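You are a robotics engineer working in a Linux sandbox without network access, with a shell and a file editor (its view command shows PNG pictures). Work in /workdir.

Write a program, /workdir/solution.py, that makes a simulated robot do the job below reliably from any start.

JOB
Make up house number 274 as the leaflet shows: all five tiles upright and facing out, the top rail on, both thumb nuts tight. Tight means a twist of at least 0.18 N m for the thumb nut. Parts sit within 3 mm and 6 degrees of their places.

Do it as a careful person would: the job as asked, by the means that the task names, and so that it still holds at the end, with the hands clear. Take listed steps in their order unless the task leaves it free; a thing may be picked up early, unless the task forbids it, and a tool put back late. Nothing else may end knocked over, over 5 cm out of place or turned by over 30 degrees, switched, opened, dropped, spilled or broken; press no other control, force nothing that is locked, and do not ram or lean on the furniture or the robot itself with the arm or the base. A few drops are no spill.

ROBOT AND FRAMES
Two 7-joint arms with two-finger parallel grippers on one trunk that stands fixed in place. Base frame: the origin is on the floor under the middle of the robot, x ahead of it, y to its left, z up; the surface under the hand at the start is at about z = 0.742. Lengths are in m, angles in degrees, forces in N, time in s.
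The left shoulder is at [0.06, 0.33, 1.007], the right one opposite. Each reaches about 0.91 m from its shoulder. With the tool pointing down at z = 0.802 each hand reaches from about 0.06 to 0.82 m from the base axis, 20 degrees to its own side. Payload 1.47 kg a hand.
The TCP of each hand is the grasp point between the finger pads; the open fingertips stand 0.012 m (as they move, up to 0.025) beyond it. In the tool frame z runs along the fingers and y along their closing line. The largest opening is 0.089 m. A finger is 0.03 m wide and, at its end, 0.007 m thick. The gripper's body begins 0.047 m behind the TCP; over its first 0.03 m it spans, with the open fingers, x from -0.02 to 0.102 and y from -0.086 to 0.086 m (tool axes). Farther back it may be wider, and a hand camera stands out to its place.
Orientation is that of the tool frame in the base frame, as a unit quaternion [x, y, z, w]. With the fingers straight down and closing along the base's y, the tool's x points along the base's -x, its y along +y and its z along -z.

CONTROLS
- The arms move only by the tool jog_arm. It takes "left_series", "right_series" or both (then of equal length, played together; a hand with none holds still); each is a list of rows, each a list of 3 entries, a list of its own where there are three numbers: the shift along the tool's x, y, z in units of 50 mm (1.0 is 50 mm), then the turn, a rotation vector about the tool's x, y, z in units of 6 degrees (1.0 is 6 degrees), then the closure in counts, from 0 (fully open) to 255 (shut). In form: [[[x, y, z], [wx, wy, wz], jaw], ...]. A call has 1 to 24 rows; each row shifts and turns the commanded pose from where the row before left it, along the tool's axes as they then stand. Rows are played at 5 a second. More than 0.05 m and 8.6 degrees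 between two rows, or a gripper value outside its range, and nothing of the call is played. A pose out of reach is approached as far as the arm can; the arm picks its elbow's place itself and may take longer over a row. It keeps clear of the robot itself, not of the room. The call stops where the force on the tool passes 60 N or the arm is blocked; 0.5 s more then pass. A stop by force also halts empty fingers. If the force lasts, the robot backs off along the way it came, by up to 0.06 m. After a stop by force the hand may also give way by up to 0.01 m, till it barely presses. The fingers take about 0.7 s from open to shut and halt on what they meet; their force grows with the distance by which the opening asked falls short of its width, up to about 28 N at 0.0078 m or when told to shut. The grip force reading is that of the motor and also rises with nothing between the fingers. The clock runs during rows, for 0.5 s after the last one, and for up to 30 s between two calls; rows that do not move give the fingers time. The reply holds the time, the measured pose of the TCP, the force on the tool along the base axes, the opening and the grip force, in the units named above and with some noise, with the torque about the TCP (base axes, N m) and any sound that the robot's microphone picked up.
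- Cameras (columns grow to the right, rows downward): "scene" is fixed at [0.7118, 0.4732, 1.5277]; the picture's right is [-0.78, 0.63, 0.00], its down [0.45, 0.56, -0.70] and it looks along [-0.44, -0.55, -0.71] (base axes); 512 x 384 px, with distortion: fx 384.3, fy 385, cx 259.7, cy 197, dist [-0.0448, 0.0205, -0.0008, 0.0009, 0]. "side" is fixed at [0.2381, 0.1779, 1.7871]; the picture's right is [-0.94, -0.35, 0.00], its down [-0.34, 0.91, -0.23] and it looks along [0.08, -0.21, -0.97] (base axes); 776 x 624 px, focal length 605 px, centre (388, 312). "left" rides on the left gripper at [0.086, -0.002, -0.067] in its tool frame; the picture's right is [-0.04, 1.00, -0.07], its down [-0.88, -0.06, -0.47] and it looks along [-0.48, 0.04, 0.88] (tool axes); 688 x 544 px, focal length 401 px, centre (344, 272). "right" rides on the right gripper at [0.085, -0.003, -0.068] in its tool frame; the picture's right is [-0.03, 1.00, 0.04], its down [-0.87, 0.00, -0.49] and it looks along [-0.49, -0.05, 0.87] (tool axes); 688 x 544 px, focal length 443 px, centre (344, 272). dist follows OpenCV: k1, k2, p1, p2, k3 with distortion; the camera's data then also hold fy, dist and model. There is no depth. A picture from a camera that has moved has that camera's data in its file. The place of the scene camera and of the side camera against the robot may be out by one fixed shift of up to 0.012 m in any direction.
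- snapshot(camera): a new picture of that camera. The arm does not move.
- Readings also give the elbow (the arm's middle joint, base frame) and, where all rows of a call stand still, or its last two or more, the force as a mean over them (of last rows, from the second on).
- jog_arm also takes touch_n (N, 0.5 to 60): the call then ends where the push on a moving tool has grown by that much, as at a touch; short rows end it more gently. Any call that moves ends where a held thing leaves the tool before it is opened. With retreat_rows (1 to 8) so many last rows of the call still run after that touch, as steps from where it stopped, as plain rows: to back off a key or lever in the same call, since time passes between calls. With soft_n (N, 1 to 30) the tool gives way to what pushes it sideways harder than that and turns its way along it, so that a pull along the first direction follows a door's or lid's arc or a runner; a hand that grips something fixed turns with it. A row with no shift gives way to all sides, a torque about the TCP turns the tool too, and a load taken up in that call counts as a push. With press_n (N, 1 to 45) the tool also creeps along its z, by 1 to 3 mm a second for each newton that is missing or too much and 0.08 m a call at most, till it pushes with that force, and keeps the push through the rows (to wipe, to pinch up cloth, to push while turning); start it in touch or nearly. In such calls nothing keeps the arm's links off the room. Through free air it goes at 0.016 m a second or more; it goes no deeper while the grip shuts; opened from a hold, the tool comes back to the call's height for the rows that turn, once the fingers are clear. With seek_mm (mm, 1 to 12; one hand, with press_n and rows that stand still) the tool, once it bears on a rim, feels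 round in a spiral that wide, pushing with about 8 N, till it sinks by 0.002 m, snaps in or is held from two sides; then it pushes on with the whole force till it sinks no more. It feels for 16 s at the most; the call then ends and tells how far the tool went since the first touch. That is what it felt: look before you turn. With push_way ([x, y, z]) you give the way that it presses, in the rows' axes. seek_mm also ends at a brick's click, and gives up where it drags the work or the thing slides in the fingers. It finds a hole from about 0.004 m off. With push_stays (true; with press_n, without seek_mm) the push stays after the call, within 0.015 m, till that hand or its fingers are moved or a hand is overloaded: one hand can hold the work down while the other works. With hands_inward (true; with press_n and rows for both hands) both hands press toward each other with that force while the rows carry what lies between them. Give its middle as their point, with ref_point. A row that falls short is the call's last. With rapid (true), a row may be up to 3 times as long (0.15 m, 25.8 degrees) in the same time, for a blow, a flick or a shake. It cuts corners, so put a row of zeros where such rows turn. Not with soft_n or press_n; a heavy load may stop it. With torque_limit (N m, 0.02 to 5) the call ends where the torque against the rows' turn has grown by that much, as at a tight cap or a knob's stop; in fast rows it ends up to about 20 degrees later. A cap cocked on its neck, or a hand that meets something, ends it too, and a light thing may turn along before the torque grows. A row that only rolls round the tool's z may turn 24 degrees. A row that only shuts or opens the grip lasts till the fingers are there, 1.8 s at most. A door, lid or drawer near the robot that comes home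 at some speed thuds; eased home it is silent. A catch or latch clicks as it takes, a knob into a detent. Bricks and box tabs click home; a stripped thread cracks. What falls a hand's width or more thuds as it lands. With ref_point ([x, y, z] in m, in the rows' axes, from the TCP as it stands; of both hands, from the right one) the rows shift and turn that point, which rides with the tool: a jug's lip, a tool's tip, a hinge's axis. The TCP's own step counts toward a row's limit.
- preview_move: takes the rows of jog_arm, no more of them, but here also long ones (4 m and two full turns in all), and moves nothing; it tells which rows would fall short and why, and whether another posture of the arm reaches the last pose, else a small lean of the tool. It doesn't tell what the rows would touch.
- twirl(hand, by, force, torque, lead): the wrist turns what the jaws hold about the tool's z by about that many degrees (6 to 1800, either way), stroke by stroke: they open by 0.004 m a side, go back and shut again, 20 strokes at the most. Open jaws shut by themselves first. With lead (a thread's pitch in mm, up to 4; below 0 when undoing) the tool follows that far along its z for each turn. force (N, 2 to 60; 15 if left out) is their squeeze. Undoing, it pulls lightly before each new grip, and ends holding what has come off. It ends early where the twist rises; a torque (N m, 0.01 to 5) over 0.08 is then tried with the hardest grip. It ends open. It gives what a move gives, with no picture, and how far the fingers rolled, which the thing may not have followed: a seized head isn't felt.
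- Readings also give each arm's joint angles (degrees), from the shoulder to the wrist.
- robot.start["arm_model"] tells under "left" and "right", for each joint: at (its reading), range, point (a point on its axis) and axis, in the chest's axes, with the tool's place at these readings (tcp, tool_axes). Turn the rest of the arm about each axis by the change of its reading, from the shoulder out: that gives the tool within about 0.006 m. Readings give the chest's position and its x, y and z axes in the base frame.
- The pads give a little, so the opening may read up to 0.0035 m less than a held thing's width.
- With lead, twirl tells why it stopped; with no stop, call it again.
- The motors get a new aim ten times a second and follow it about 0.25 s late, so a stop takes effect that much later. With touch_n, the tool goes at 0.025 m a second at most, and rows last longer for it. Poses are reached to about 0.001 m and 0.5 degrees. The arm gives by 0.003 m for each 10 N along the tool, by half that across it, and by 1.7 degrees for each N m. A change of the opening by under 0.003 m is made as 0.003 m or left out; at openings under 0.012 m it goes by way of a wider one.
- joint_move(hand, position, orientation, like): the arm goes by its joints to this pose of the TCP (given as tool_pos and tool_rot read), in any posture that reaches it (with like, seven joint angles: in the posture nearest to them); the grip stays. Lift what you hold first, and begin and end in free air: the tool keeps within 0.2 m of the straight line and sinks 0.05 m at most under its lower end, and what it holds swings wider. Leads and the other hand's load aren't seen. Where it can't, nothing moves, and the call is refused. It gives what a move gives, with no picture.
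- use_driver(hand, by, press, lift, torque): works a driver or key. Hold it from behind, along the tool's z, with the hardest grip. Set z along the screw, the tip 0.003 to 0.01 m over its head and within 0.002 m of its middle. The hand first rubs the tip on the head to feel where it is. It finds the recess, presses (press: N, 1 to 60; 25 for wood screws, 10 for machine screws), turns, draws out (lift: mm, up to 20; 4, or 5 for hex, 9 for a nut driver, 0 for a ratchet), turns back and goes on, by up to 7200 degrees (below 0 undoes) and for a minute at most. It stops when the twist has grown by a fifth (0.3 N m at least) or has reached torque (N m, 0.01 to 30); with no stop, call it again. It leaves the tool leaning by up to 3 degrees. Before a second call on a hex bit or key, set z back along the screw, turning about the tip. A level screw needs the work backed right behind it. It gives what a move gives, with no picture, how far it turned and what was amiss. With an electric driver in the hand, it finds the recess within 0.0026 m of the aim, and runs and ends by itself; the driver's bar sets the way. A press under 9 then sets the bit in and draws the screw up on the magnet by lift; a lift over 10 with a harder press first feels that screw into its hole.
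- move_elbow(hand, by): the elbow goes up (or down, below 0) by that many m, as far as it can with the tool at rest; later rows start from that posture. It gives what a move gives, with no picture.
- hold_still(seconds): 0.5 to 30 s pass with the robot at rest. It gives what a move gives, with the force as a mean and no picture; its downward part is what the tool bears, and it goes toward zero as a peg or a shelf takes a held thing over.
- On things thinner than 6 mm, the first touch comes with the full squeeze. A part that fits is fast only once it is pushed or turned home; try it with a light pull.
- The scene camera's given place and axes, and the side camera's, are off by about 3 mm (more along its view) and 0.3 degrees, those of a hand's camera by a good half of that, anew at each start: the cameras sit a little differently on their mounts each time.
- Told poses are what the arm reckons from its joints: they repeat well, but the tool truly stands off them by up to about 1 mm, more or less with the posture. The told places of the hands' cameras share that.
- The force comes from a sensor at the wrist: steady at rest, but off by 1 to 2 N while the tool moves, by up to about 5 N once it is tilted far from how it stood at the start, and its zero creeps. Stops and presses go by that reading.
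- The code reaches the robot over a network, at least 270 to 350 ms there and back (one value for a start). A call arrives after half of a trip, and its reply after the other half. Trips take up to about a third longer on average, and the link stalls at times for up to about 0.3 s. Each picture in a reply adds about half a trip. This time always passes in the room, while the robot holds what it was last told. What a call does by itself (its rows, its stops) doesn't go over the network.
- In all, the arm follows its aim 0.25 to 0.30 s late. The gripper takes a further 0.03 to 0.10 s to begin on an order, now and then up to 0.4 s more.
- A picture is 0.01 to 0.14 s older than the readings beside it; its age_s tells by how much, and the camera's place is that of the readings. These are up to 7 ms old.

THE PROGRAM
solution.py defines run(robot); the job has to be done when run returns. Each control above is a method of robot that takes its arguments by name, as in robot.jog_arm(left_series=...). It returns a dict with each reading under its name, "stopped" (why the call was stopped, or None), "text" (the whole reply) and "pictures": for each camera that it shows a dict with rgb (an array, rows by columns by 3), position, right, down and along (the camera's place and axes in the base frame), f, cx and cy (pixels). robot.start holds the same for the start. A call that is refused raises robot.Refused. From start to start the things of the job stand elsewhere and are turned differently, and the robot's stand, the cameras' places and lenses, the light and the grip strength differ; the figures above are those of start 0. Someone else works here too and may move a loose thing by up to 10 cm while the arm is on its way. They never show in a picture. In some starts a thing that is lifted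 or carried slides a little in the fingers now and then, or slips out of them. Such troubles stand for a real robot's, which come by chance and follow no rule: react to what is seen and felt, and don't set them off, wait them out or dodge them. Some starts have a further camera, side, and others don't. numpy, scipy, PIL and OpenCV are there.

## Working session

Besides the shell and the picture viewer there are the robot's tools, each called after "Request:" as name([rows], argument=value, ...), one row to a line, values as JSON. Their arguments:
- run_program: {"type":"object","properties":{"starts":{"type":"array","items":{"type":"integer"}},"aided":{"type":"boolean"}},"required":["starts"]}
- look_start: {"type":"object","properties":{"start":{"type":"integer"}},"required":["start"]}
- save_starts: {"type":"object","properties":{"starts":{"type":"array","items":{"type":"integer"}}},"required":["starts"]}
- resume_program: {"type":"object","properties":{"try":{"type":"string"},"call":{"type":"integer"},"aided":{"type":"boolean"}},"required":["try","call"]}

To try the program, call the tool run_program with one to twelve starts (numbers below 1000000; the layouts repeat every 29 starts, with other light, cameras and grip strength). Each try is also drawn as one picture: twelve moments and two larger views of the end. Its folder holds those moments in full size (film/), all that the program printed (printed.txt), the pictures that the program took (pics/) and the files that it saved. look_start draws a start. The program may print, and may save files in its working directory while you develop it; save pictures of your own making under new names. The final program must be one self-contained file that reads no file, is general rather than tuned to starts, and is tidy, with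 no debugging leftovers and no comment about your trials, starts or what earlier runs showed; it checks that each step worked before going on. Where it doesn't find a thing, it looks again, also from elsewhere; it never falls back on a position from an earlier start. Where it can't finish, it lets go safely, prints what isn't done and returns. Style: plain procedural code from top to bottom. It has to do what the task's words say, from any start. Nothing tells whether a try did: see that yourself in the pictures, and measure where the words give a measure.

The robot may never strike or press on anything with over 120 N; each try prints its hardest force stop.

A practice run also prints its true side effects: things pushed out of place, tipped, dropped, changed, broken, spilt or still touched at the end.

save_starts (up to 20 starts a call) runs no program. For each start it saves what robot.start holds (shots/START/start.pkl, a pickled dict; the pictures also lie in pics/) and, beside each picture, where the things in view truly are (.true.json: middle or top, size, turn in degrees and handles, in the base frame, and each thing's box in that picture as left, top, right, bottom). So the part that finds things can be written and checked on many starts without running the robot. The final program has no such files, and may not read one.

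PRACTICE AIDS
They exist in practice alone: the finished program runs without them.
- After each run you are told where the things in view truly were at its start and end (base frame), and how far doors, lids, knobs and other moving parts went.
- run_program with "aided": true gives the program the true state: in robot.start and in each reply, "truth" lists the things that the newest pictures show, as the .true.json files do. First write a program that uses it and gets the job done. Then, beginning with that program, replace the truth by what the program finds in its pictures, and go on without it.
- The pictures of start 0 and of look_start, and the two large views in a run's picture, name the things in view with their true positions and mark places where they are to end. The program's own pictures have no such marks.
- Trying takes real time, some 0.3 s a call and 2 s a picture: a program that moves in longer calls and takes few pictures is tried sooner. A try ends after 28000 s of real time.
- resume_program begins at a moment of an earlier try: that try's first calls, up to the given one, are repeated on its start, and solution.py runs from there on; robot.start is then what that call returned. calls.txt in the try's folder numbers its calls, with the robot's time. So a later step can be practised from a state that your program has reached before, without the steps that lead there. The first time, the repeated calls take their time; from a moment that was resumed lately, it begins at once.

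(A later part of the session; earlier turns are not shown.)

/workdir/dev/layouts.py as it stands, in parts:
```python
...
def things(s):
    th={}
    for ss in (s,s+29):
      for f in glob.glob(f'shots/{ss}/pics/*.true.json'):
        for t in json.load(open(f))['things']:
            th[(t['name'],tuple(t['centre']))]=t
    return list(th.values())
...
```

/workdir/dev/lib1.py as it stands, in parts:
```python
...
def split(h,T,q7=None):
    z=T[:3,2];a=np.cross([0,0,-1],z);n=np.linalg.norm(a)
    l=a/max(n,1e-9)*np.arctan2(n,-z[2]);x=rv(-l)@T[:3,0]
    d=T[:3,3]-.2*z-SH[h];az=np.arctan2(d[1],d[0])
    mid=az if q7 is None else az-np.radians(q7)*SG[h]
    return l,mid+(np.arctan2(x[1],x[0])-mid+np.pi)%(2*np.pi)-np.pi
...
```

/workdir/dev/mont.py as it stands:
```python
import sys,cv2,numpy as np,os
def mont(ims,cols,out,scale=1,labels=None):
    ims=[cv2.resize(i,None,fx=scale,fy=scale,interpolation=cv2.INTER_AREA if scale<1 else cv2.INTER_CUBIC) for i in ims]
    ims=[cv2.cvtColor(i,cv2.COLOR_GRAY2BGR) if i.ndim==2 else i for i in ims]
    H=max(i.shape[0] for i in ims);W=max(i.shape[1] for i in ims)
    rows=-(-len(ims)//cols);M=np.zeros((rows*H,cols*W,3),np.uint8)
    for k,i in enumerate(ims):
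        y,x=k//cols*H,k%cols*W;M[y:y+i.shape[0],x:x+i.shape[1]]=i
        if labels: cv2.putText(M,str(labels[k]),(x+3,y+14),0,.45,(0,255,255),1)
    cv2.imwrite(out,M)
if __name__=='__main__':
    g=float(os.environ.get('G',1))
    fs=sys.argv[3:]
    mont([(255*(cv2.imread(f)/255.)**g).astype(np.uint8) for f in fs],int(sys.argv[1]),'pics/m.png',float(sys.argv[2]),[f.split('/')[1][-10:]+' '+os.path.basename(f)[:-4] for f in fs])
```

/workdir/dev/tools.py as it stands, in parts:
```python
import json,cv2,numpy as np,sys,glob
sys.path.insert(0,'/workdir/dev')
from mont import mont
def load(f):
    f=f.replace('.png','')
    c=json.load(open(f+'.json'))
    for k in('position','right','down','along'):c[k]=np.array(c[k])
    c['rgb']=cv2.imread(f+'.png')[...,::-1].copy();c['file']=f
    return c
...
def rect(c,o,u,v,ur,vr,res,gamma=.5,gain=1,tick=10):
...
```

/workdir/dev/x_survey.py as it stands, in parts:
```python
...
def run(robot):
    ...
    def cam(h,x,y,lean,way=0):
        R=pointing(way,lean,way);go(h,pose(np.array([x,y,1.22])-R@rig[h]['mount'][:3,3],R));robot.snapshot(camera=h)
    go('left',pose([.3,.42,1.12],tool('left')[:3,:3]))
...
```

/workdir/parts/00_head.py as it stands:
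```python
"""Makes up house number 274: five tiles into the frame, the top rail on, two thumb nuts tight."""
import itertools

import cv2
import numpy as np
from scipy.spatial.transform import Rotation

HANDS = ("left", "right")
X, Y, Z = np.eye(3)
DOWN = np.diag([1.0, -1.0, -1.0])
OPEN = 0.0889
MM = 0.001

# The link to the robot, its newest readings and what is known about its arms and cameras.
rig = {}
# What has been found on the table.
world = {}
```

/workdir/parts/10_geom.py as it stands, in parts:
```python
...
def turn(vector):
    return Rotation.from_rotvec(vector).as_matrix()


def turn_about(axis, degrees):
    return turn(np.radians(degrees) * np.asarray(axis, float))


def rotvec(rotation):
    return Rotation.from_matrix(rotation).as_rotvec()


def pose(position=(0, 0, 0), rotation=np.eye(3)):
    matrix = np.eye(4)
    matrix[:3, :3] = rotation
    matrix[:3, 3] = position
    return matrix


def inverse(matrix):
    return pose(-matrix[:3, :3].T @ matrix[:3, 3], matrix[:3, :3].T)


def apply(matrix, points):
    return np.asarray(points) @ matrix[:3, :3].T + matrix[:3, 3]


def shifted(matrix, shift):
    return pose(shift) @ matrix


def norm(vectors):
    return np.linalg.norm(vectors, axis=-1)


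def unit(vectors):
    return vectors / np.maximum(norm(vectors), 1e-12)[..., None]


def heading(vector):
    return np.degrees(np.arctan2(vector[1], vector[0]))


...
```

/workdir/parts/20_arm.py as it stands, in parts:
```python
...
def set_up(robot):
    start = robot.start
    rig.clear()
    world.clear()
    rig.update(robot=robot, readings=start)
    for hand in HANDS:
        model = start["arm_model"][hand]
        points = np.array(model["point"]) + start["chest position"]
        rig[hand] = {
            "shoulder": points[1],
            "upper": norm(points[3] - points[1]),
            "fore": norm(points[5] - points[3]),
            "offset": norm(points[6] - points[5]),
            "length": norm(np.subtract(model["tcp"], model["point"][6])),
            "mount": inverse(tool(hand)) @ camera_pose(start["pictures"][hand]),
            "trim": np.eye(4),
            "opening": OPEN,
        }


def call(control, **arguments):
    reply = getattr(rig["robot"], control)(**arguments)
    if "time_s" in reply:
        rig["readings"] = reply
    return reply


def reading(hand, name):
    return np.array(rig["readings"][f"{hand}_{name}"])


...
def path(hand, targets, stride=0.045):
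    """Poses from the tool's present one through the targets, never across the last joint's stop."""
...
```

View /workdir/pics/m.png

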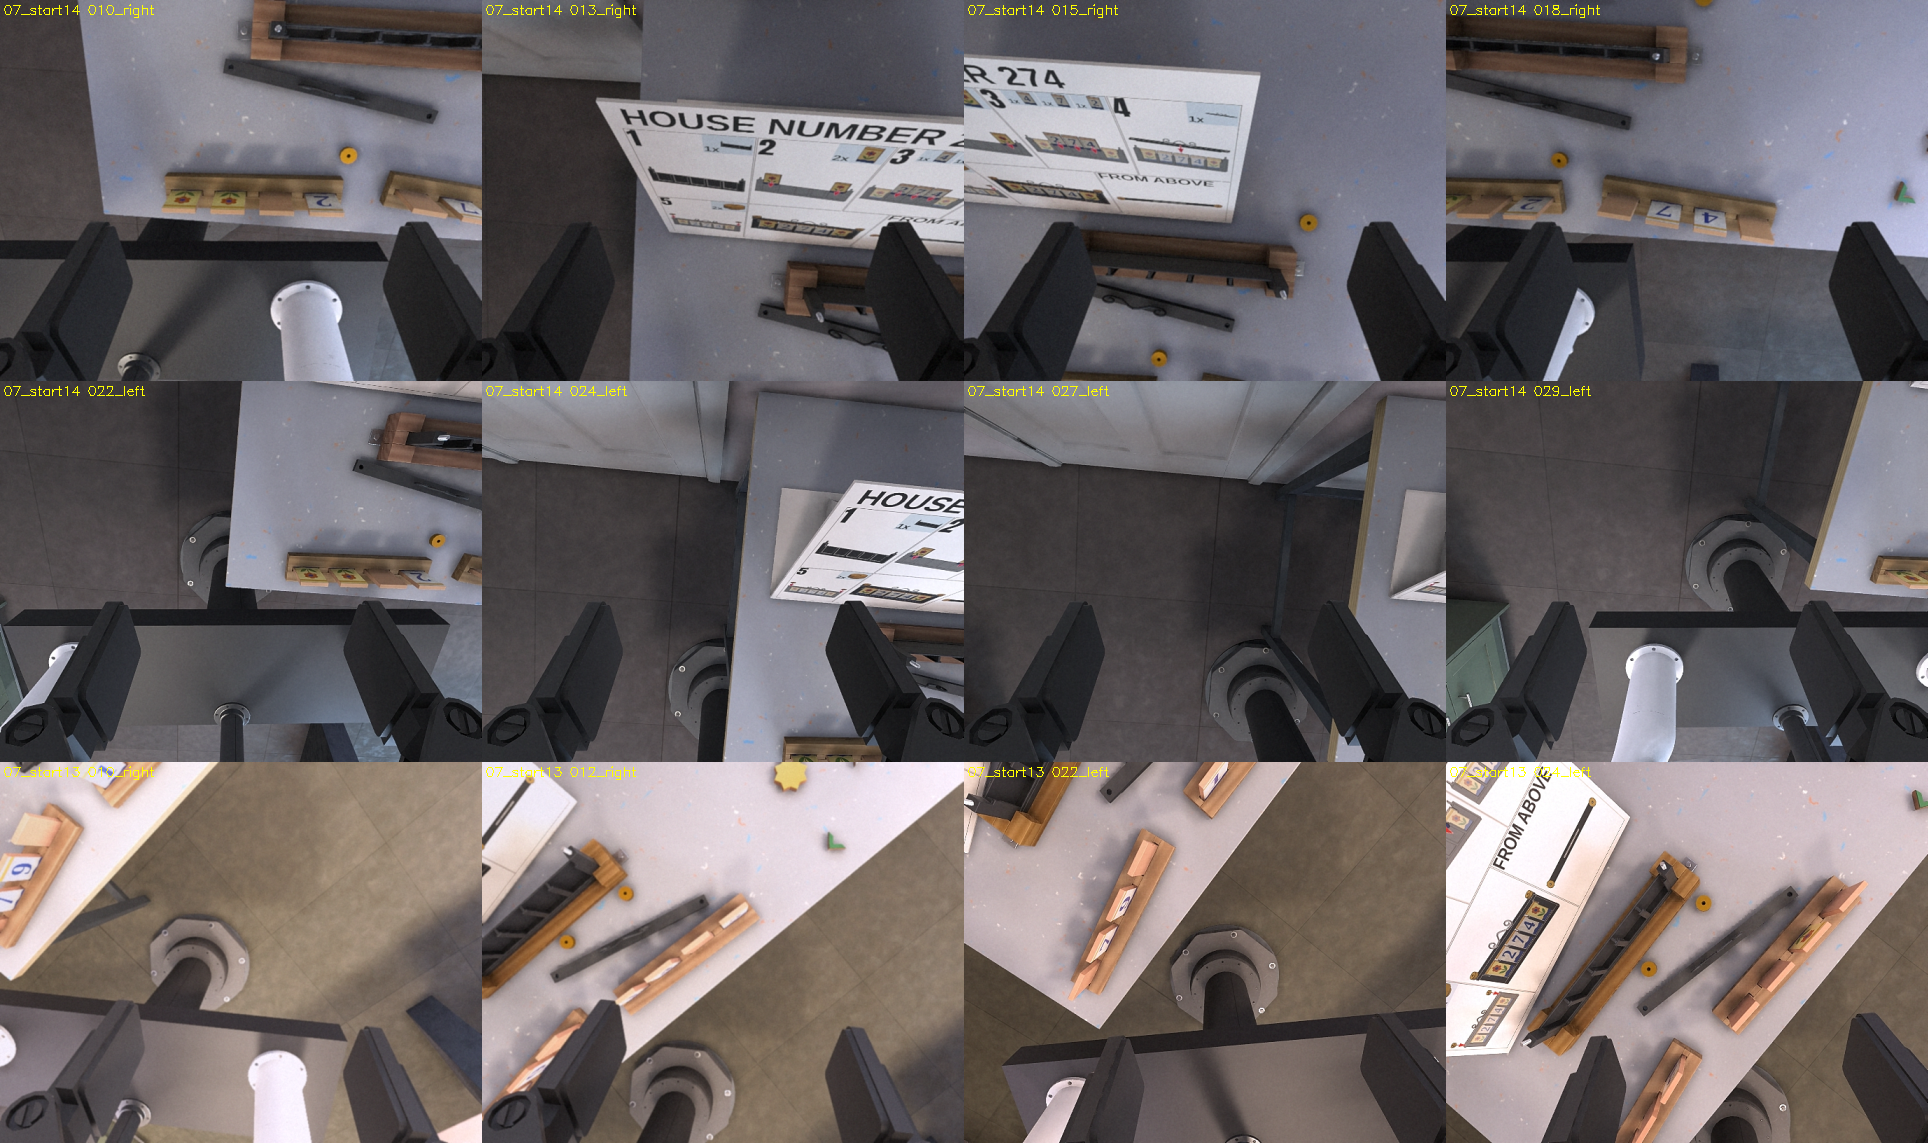

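```bash
cd /workdir; cat > dev/t3.py <<'E'
from tools import *
D='runs/005_start0/pics/'
o=[.45,-.1,1.1]
a=rect(load(D+'045_left'),[.45,-.05,1.1],[-1,0,0],[0,0,1],(-30,30),(-25,55),6,.6,2)
b=rect(load(D+'047_left'),[.45,-.085,1.1],[-1,0,0],[0,0,1],(-90,-25),(-25,55),6,.6,2)
c=rect(load(D+'057_left'),[.45,-.085,1.1],[-1,0,0],[0,0,1],(-65,35),(-35,45),6,.6,2)
def crop(f,x0,y0,x1,y1,k,g=.5):
    im=cv2.imread(f+'.png')[y0:y1,x0:x1];return cv2.resize((255*(im/255.)**g).astype(np.uint8),None,fx=k,fy=k,interpolation=cv2.INTER_CUBIC)
d=crop('runs/004_start0/pics/007_right',100,360,240,480,4)
e=crop(D+'062_left',295,170,355,230,8)
f=crop(D+'062_left',80,45,150,125,6,1)
g=crop('runs/004_start0/pics/021_right',190,170,310,250,6,1)
top=np.hstack([a,b,c,d]);bot=np.hstack([e,f,g]);mont([top,bot],1,'pics/m.png')
E
python3 dev/t3.py
```

```text
(no output)
```

View /workdir/pics/m.png

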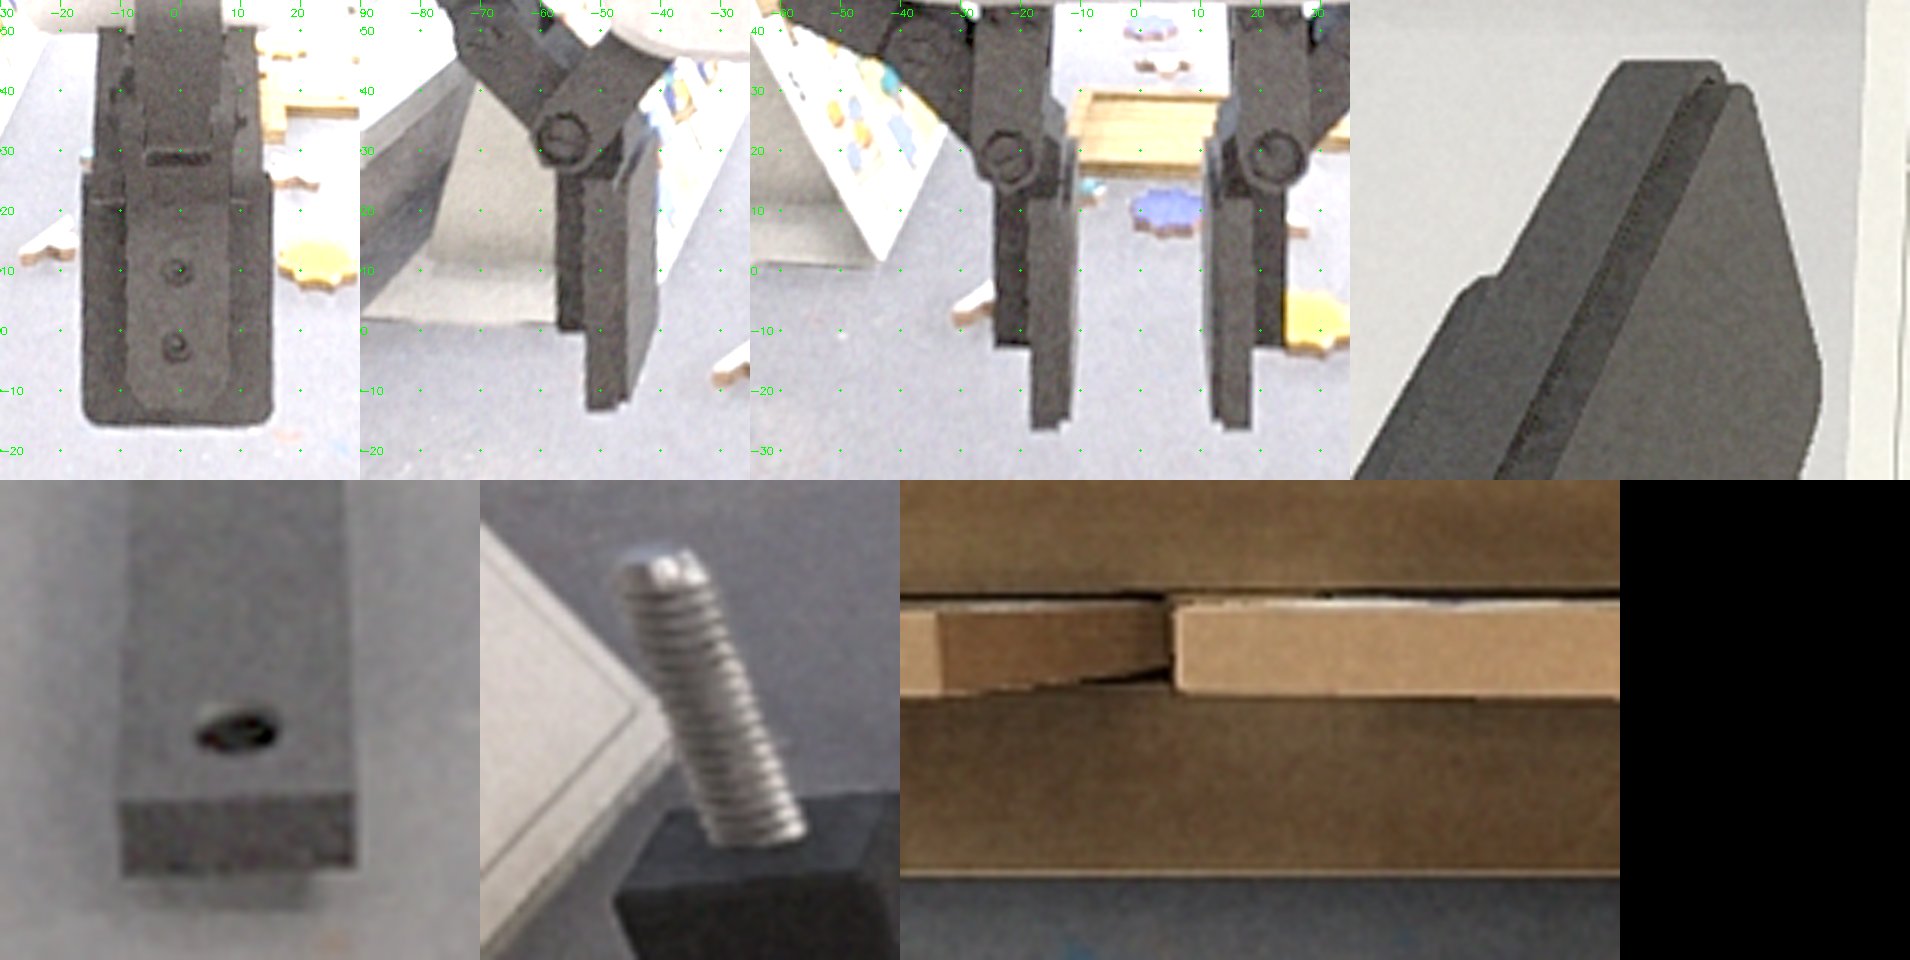

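```bash
cd /workdir
cat > parts/30_shapes.py <<'E'
# ---------------------------------------------------------------- shapes of the parts

def inside(boxes, points, margin=0.0):
    low, high = boxes[:, :, 0] - margin, boxes[:, :, 1] + margin
    return ((points[:, None] > low) & (points[:, None] < high)).all(2).any(1)


def box_edges(boxes):
    """Rows of point, tangent and the two adjoining normals along the real edges of joined boxes."""
    rows = []
    for box, axis, i, j in itertools.product(boxes, range(3), (0, 1), (0, 1)):
        along, a, b = np.roll(np.eye(3), -axis, 0)
        length = np.ptp(box[axis])
        steps = np.linspace(box[axis, 0] + MM, box[axis, 1] - MM, int(length / (1.5 * MM)) * (length > 4 * MM))
        points = steps[:, None] * along + a * box[:, i] + b * box[:, j]
        filled = sum(inside(boxes, points + 0.15 * MM * (p * a + q * b)) for p in (-1, 1) for q in (-1, 1))
        rows += [(point, along, (2 * i - 1) * a, (2 * j - 1) * b) for point in points[filled == 1]]
        rows += [(point, along, 0 * a, 0 * b) for point in points[filled == 3]]
    return rows


def ring(x, z, radius, cap, wall):
    """Edge rows round an upright axis; cap and wall are the signs of the adjoining faces' normals."""
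    count = int(4 * radius) + 8
    spokes = [turn_about(Z, 360 * k / count) @ X for k in range(count)]
    return [((x * X + z * Z + radius * spoke) * MM, np.cross(Z, spoke), cap * Z, spoke if wall else cap * Z)
            for spoke in spokes]


def as_boxes(spans):
    return np.sort(np.array(spans, float).reshape(-1, 3, 2)) * MM


def shape(spans, rings=(), bulk=()):
    """spans: boxes in mm whose edges show; bulk: further boxes that only hide and obstruct."""
    boxes = as_boxes(spans)
    return {"edges": np.array(box_edges(boxes) + list(rings)), "boxes": np.concatenate([boxes, as_boxes(bulk)])}


def both_ends(*spans):
    return [(side * x0, side * x1, *rest) for x0, x1, *rest in spans for side in (-1, 1)]


E
cat > parts/40_vision.py <<'E'
# ---------------------------------------------------------------- pictures

def camera_pose(picture):
    axes = np.column_stack([picture["right"], picture["down"], picture["along"]])
    return pose(picture["position"], Rotation.from_matrix(axes).as_matrix())


def as_view(hand, picture, opening):
    return {"hand": hand, "rgb": np.asarray(picture["rgb"], np.uint8), "f": picture["f"], "opening": opening,
            "centre": np.array([picture["cx"], picture["cy"]]) - 0.5,
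            "tool": camera_pose(picture) @ inverse(rig[hand]["mount"])}


def photo(hand):
    return as_view(hand, call("snapshot", camera=hand)["pictures"][hand], float(reading(hand, "grip_width")))


def mount(hand):
    return rig[hand]["mount"] @ rig[hand]["trim"]


def camera(view):
    return view["tool"] @ mount(view["hand"])


def project(view, points):
    local = apply(inverse(camera(view)), points)
    return view["centre"] + view["f"] * local[..., :2] / np.maximum(local[..., 2:], 1e-3)


def sample(image, pixels):
    pixels = np.clip(pixels, -9, 9999).astype(np.float32)
    return cv2.remap(image, pixels, None, cv2.INTER_LINEAR, borderMode=cv2.BORDER_REPLICATE)


def in_picture(view, pixels, border=5):
    return ((pixels > border) & (pixels < np.array(view["rgb"].shape[1::-1]) - 1 - border)).all(-1)


def blurred(image, sigma):
    return cv2.GaussianBlur(image, (0, 0), sigma)


def tones(view):
    """The picture with its dark tones spread, so that edges on black parts count too."""
    if "tones" not in view:
        view["tones"] = blurred(np.sqrt(view["rgb"].astype(np.float32) + 6), 0.7)
    return view["tones"]


def placement(body):
    """Takes the points of a body's shape into the base frame."""
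    return body["pose"] @ np.diag([body.get("scale", world["scale"])] * 3 + [1])


def fingers(view):
    """Both fingers as they stand in a view; y points away from the grip and z ends at the tip."""
    place = np.array([0, view["opening"] / 2, tip_reach(view["opening"])])
    return [{"shape": FINGER, "scale": 1.0, "pose": view["tool"] @ pose(rotation=turn_about(Z, half)) @ pose(place)}
            for half in (0, 180)]


def hidden(points, eye, bodies):
    """Which points a body screens from the eye."""
    screened = np.zeros(len(points), bool)
    for body in bodies:
        to_body = np.linalg.inv(placement(body))
        start = apply(to_body, points)
        rate = 1 / (apply(to_body, eye) - start + 1e-12)
        for box in body["shape"]["boxes"]:
            low, high = (box[:, 0] + 0.1 * MM - start) * rate, (box[:, 1] - 0.1 * MM - start) * rate
            screened |= np.maximum(np.minimum(low, high).max(1), 0) < np.minimum(np.maximum(low, high).min(1), 1)
    return screened


def in_sight(view, points, bodies=()):
    return in_picture(view, project(view, points)) & ~hidden(points, camera(view)[:3, 3], [*bodies, *fingers(view)])


def edges_in_view(body, view, others=(), crowded=False):
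    """Points of the shape on edges that the view shows, and their normals in the picture."""
    eye = camera(view)[:3, 3]
    edges = body["shape"]["edges"]
    if len(edges) > 600:
        edges = edges[::int(np.clip(norm(body["pose"][:3, 3] - eye) / 0.12, 1, 3))]
    points = apply(placement(body), edges[:, 0])
    tangents, first, second = (edges[:, k] @ body["pose"][:3, :3].T for k in (1, 2, 3))
    sight = unit(eye - points)
    facing = ((first * sight).sum(1) >= 0).astype(int) + ((second * sight).sum(1) >= 0)
    keep = (facing > 0) & (np.abs((tangents * sight).sum(1)) < 0.97) & in_picture(view, project(view, points))
    keep[keep] = in_sight(view, points[keep], [body, *(item for item in others if item is not body)])
    pixels = project(view, points[keep])
    normals = unit(project(view, points[keep] + MM * tangents[keep]) - pixels)[:, ::-1] * [1, -1]
    clear = np.ones(len(pixels), bool)
    if not crowded and len(pixels):
        i, j = cKDTree(pixels).query_pairs(4.5, output_type="ndarray").T
        apart = np.abs(((pixels[i] - pixels[j]) * normals[i]).sum(1))
        clash = (np.abs((normals[i] * normals[j]).sum(1)) > 0.995) & (apart > 0.4) & (apart < 3)
        clear[np.r_[i[clash], j[clash]]] = False
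        clear |= facing[keep] == 1
    return edges[keep, 0][clear], normals[clear]


def nearest_edges(view, pixels, normals, radius):
    """How far along each normal the picture has an edge (pixels), and how clear it is (0 to 1)."""
    steps = np.arange(-radius - 1, radius + 1.01, 0.5)
    line = pixels[:, None] + steps[:, None] * normals[:, None]
    tangents = (normals[:, ::-1] * [1, -1])[:, None]
    profile = sum(sample(tones(view), line + k * tangents) for k in (-2, -1, 0, 1, 2)) / 5
    slope = norm(profile[:, 2:] - profile[:, :-2])
    before, middle, after = slope[:, :-2], slope[:, 1:-1], slope[:, 2:]
    merit = np.sqrt(middle) * np.exp(-0.5 * (steps[2:-2] / (0.8 * radius)) ** 2) * (middle >= before) * (middle > after)
    best = np.arange(len(pixels)), merit.argmax(1)
    before, middle, after = before[best], middle[best], after[best]
    offsets = steps[2:-2][best[1]] + np.clip(0.25 * (before - after) / np.minimum(before - 2 * middle + after, -1e-6), -1, 1)
    return offsets, (merit[best] > 0) * middle ** 2 / (middle ** 2 + 0.3 ** 2)


# ---------------------------------------------------------------- fitting shapes to pictures

def spread(x, y, z, about_x, about_y, about_z):
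    """Uncertainty along and about a body's own axes, from mm and degrees."""
    return np.maximum(np.r_[np.array([x, y, z]) * MM, np.radians([about_x, about_y, about_z])], 1e-7)


def nudge(change, pivot=np.zeros(3)):
    return pose(change[:3] + pivot, turn(change[3:6])) @ pose(-pivot)


def edge_field(view, sigma):
    """Blurred strength of the picture's edges by their doubled direction."""
    if sigma not in view:
        dx, dy = (cv2.Sobel(tones(view), cv2.CV_32F, k, 1 - k, scale=0.125) for k in (1, 0))
        xx, yy, xy = (dx * dx).sum(2), (dy * dy).sum(2), (dx * dy).sum(2)
        power = xx + yy + 1e-9
        field = np.dstack([xx - yy, 2 * xy]) / (power + 0.6 * np.sqrt(power))[..., None]
        view[sigma] = blurred(field, sigma) * max(1.0, sigma / 1.5)
    return view[sigma]


def search(body, views, sigmas, others=(), pivot=np.zeros(3), blurs=(6, 6, 3, 3, 1.5, 1.5, 0.6), count=300):
    """Coarse fit: draws poses round the best ones so far, against ever sharper edges."""
    random = np.random.default_rng(0)
    start, mean, covariance = body["pose"], np.zeros(6), np.eye(6)
    for sigma in blurs:
        draws = mean + random.standard_normal((count, 6)) @ np.linalg.cholesky(covariance).T
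        draws[0] = mean
        turns = turn(draws[:, 3:] * sigmas[3:]).transpose(0, 2, 1)
        total, used = np.zeros(count), 1
        for view in views:
            local, normals = edges_in_view(body, view, others, crowded=True)
            if len(local) < 8:
                continue
            local, (nx, ny) = local[::len(local) // 400 + 1], normals[::len(local) // 400 + 1].T
            points = (local * body.get("scale", world["scale"]) - pivot) @ turns + pivot + (draws * sigmas)[:, None, :3]
            field = sample(edge_field(view, sigma), project(view, apply(start, points)))
            total += np.maximum(field[..., 0] * (nx * nx - ny * ny) + field[..., 1] * 2 * nx * ny, 0).sum(1)
            used += len(local)
        best = draws[np.argsort(0.001 * (draws ** 2) @ (sigmas > 1e-6) - total / used)[:count // 12]]
        mean = best[:3].mean(0)
        covariance = (best - mean).T @ (best - mean) / len(best) + 0.05 * covariance
        body["pose"] = start @ nudge(mean * sigmas, pivot)


def edge_terms(body, view, seen, radius):
    """Offsets to the picture's edges, their weights, the points and the offsets' rates by those points."""
    local, normals = seen
    points = apply(placement(body), local)
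    offsets, clarity = nearest_edges(view, project(view, points), normals, radius)
    seen_at = apply(inverse(camera(view)), points)
    rates = np.c_[normals, -(normals * seen_at[:, :2]).sum(1) / seen_at[:, 2]] * view["f"] / seen_at[:, 2:]
    weights = 0.5 * clarity / (1 + (offsets / (0.3 * radius)) ** 2)
    return offsets, weights, points, rates @ camera(view)[:3, :3].T


def twist_rates(points, rates, frame):
    return np.c_[rates @ frame[:3, :3], np.cross(points - frame[:3, 3], rates) @ frame[:3, :3]]


def refine(body, views, sigmas, others=(), pivot=np.zeros(3), radii=(4, 2.5, 2), expected=None):
    """Fine fit by least squares on the edges, held to the expected pose where the pictures say little."""
    anchor = (body["pose"] if expected is None else expected) @ pose(pivot)
    for radius in radii:
        sights = [(view, edges_in_view(body, view, others)) for view in views]
        for _ in range(3):
            centre = body["pose"] @ pose(pivot)
            moved = inverse(anchor) @ centre
            matrix, pull = np.diag(sigmas ** -2.0), -np.r_[moved[:3, 3], rotvec(moved[:3, :3])] / sigmas ** 2
            for view, seen in sights:
                if len(seen[0]):
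                    offsets, weights, points, rates = edge_terms(body, view, seen, radius)
                    slopes = twist_rates(points, rates, centre)
                    matrix += slopes.T * weights @ slopes
                    pull += slopes.T @ (weights * offsets)
            body["pose"] = body["pose"] @ nudge(np.linalg.solve(matrix, pull), pivot)


def agreement(body, views, others=()):
    """How well the pictures bear out a body's edges, from 0 to 1."""
    total, count = 0.0, 0
    for view in views:
        local, normals = edges_in_view(body, view, others)
        if len(local):
            offsets, clarity = nearest_edges(view, project(view, apply(placement(body), local)), normals, 3)
            total += (clarity * np.exp(-0.5 * (offsets / 1.2) ** 2)).sum()
            count += len(local)
    return total / (count + 10)


def calibrate(bodies, views, radii=(5, 3, 2, 2)):
    """Fits the cameras' mounts, the parts' common scale and the table's height along with standing bodies.

    The fingers tie each camera to its tool; each view's own pose may give a little.
    """
    sigmas = np.r_[0.05, 0.01, np.tile(spread(2, 2, 3, 0.25, 0.25, 0.25), 2),
                   np.tile(spread(9, 9, 0.1, 0.03, 0.03, 5), len(bodies)),
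                   np.tile(spread(0.3, 0.3, 0.3, 0.04, 0.04, 0.04), len(views))]
    slots = np.arange(2, len(sigmas)).reshape(-1, 6)
    total = np.zeros(len(sigmas))
    for hand, slot in zip(HANDS, slots):
        total[slot] = np.r_[rig[hand]["trim"][:3, 3], rotvec(rig[hand]["trim"][:3, :3])]
    views = [dict(view, tones=tones(view)) for view in views]
    for radius in radii:
        sights = [[edges_in_view(body, view, bodies) for body in bodies + fingers(view)] for view in views]
        for _ in range(3):
            matrix, pull = np.diag(sigmas ** -2.0), -total / sigmas ** 2
            for view, view_slot, sight in zip(views, slots[2 + len(bodies):], sights):
                for index, (body, seen) in enumerate(zip(bodies + fingers(view), sight)):
                    if not len(seen[0]):
                        continue
                    offsets, weights, points, rates = edge_terms(body, view, seen, radius)
                    slopes, where = -twist_rates(points, rates, camera(view)), slots[HANDS.index(view["hand"])]
                    if index < len(bodies):
                        slopes = np.c_[slopes, ((points - body["pose"][:3, 3]) * rates).sum(1), rates[:, 2],
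                                       twist_rates(points, rates, body["pose"]), -twist_rates(points, rates, view["tool"])]
                        where = np.r_[where, 0, 1, slots[2 + index], view_slot]
                    matrix[np.ix_(where, where)] += slopes.T * weights @ slopes
                    pull[where] += slopes.T @ (weights * offsets)
            step = np.linalg.solve(matrix, pull)
            total += step
            world["scale"] *= 1 + step[0]
            world["table"] += step[1]
            for hand, slot in zip(HANDS, slots):
                rig[hand]["trim"] = rig[hand]["trim"] @ nudge(step[slot])
            for body, slot in zip(bodies, slots[2:]):
                body["pose"] = shifted(body["pose"] @ nudge(step[slot]), step[1] * Z)
            for view, slot in zip(views, slots[2 + len(bodies):]):
                view["tool"] = view["tool"] @ nudge(step[slot])


def trim_by_fingers(hand, views):
    """Shifts a camera's mount till both fingers stand where its pictures show them."""
    views = [view for view in views if view["hand"] == hand]
    for step, sigma in ((1.5 * MM, 3), (0.4 * MM, 1.5)):
        shifts = step * np.array(list(itertools.product(range(-5, 6), repeat=3)))
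        total = -0.2 * (norm(shifts) / (3 * MM)) ** 2
        field = sum(edge_field(view, sigma) for view in views) / len(views)
        for finger in fingers(views[0]):
            local, normals = edges_in_view(finger, views[0])
            points = apply(placement(finger), local) - (shifts @ camera(views[0])[:3, :3].T)[:, None]
            nx, ny = normals.T
            total += (sample(field, project(views[0], points)) * np.c_[nx * nx - ny * ny, 2 * nx * ny]).sum((1, 2))
        rig[hand]["trim"] = rig[hand]["trim"] @ pose(shifts[total.argmax()])


E
sed -i 's/^from scipy.spatial.transform import Rotation/from scipy.spatial import cKDTree\nfrom scipy.spatial.transform import Rotation/' parts/00_head.py
cat >> parts/20_arm.py <<'E'
def tip_reach(opening):
    """How far the fingertips stand beyond the TCP; they swing on links as they close."""
    return np.sqrt(0.055 ** 2 - (0.0355 - (OPEN - opening) / 2) ** 2) - 0.030


E
cat > dev/dims.py <<'E'
# parametric shapes, for measuring
DIM=dict(f_padw=15,f_padz=-1,f_pady=2,f_w=16,f_t=7.3,f_z=0,f_y0=0,
 t_w=25,t_t=4,t_h=80,t_foot=7,
 h_l=144,h_w=28,h_h=21,h_pitch=72,
 s_l=168,s_w=31,s_h=12,s_in=132,s_top=42,
 p_in=140,p_out=158,p_w=9,p_top=103,floor=22,b_w=9,top=82,back0=5,back1=7.5,fl0=-7.5,fl1=-5,fl_w=5,web=1.6,pitch=56.2,lip=27,
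 r_l=160,r_w=10,r_0=3.5,r_1=10.5,r_hx=149,r_hr=4,r_tl=138,r_tw=8,
 n_r=12.7,n_h=13,n_hr=3)
def shapes(S,d):
    globals().update(d);sh,be,ring=S.shape,S.both_ends,S.ring
    return dict(
    FINGER=lambda:sh([(-f_padw,f_padw,f_y0,f_pady,-38,f_padz),(-f_w,f_w,f_pady,f_t,-38,f_z)],bulk=[(-9,9,8,14,-38,-6),(-15,15,1,22,-52,-38),(-15,15,-8,40,-75,-50)]),
    TILE=lambda:sh([(-t_w,t_w,-t_t,t_t,t_foot,t_foot+t_h)]),
    HOLDER=lambda:sh([(-h_l,h_l,-h_w,h_w,0,h_h)]),
    STAND=lambda:sh([(-s_l,s_l,-s_w,s_w,0,s_h)]+be((s_in,s_l,-s_w,s_w,s_h,s_top))),
    FRAME=lambda:sh([(-p_in,p_in,-b_w,b_w,s_h,floor),(-p_in,p_in,back0,back1,floor,top),(-p_in,p_in,fl0,fl1,floor,lip)]+be((p_in,p_out,-p_w,p_w,s_h,p_top),
      *[(k*pitch-web,k*pitch+web,fl1,back0,floor,top) for k in(.5,1.5,2.5)],*[(k*pitch-fl_w,k*pitch+fl_w,fl0,fl1,lip,top) for k in(.5,1.5,2.5)]),bulk=be((146,152,-3,3,103,121.5))),
    RAIL=lambda:sh([(-r_l,r_l,-r_w,r_w,r_0,r_1),(-r_tl,r_tl,-r_tw,r_tw,0,r_0)],ring(-r_hx,r_1,r_hr,1,0)+ring(r_hx,r_1,r_hr,1,0),[(-50,50,-2,2,11,37)]),
    NUT=lambda:sh([],ring(0,n_h,n_r,1,1)+ring(0,0,n_r,-1,1)+ring(0,n_h,n_hr,1,0),[(-8.5,8.5,-8.5,8.5,0,12)]))
E
cat > dev/off.py <<'E'
import sys,types,glob,pickle,os,time
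sys.path.insert(0,'/workdir/dev')
from tools import *
from layouts import things
np.set_printoptions(suppress=True,linewidth=170,precision=3)
S=types.ModuleType('S')
for f in sorted(glob.glob('/workdir/parts/*.py')): exec(compile(open(f).read(),f,'exec'),S.__dict__)
def start(s):
    S.set_up(types.SimpleNamespace(start=pickle.load(open(f'/workdir/shots/{s}/start.pkl','rb'))))
    S.world.update(scale=1.0,table=.741)
def views(d,skip0=True):
    out=[]
    for f in sorted(glob.glob(d+'/pics/*.png')):
        h=f[:-4].split('_')[-1]
        if h in S.HANDS and not(skip0 and '/000_' in f):
            v=S.as_view(h,load(f),S.OPEN);v['file']=f;out.append(v)
    return out
def draw(v,bodies,k=1,g=.7,fing=False,crop=None):
    im=(255*(v['rgb'][...,::-1]/255.)**g).astype(np.uint8);im=cv2.resize(im,None,fx=k,fy=k,interpolation=cv2.INTER_CUBIC)
    for b in list(bodies)+(S.fingers(v) if fing else []):
        l,n=S.edges_in_view(b,v,bodies)
        if not len(l):continue
        p=S.project(v,S.apply(S.placement(b),l));o,c=S.nearest_edges(v,p,n,3)
        for q,oo,cc in zip((p+.5)*k-.5,o,c):
            cv2.circle(im,(int(q[0]*16),int(q[1]*16)),8,(0,255,0) if abs(oo)<1 and cc>.3 else (0,0,255),-1,cv2.LINE_AA,4)
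    if crop is not None:
        c=(S.project(v,crop[0])*k).astype(int);im=cv2.getRectSubPix(im,crop[1],(float(c[0]),float(c[1])))
    return im
def body(sh,x,y,yaw): return {'shape':sh,'pose':S.pose([x,y,S.world['table']],S.turn_about(S.Z,yaw))}
def trims(): return [np.r_[S.rig[h]['trim'][:3,3]*1000,np.degrees(S.rotvec(S.rig[h]['trim'][:3,:3]))].round(2) for h in S.HANDS]
E
cat > dev/t4.py <<'E'
from off import *
import dims
sh={k:f() for k,f in dims.shapes(S,dims.DIM).items()};S.__dict__.update(sh)
start(0);S.world.update(scale=1.073,table=.742)
V=views('runs/004_start0',False)+views('runs/007_start0')+[v for v in views('runs/005_start0') if v['file'][-14:-10].strip('/_') in('048','062','066') or '062' in v['file'] or '066' in v['file']]
t=time.time()
for h in S.HANDS:S.trim_by_fingers(h,V)
print(trims(),time.time()-t)
B=[]
for T in things(0):
    for k,n in(('tile','TILE'),('holder','HOLDER'),('frame','FRAME'),('frame','STAND'),('rail','RAIL'),('nut','NUT')):
        if k in T['name']:B.append(body(sh[n],*T['centre'][:2],T['yaw']));B[-1]['name']=n
S.calibrate(B,V);print(trims(),S.world,time.time()-t)
for b in B:print(b['name'],b['pose'][:3,3]*1000,round(S.heading(b['pose'][:3,0]),2),round(S.agreement(b,V,B),2))
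mont([draw(v,B,1.4,fing=True) for v in V if any(x in v['file'] for x in('004_start0/pics/007','004_start0/pics/016','004_start0/pics/009','062'))],2,'pics/m.png')
E
python3 dev/t4.py
```

```text
[array([ 0. , -0.7,  0.7,  0. ,  0. ,  0. ]), array([-2.6, -2.2, -1.2,  0. ,  0. ,  0. ])] 1.0648350715637207
[array([-0.3 , -0.67,  0.47,  0.12,  0.08,  0.03]), array([-2.96, -2.45, -0.93, -0.09,  0.18, -0.05])] {'scale': np.float64(1.0662623151802981), 'table': np.float64(0.7423369213346943)} 4.761914014816284
TILE [323.059 -19.585 742.328] -83.96 0.8
TILE [306.712 133.837 742.353] -83.98 0.71
TILE [ 299.245 -245.866  742.27 ] 80.52 0.78
TILE [ 286.679 -321.858  742.278] -100.13 0.76
TILE [298.464 210.599 742.336] -83.09 0.75
RAIL [ 385.081 -188.086  742.682] -102.6 0.62
NUT [374.954 215.695 742.351] -13.03 0.77
NUT [ 494.074 -411.321  742.236] 149.15 0.73
FRAME [ 501.766 -138.083  742.527] -93.51 0.66
STAND [ 499.728 -138.098  742.266] -92.74 0.32
TILE [ 311.763 -169.5    742.299] -99.46 0.79
TILE [314.911  57.039 742.36 ] -84.02 0.74
HOLDER [ 293.146 -283.27   742.191] -99.34 0.8
HOLDER [311.038  94.984 742.272] -83.91 0.84
TILE [ 274.106 -397.938  742.305] -99.3 0.83
```

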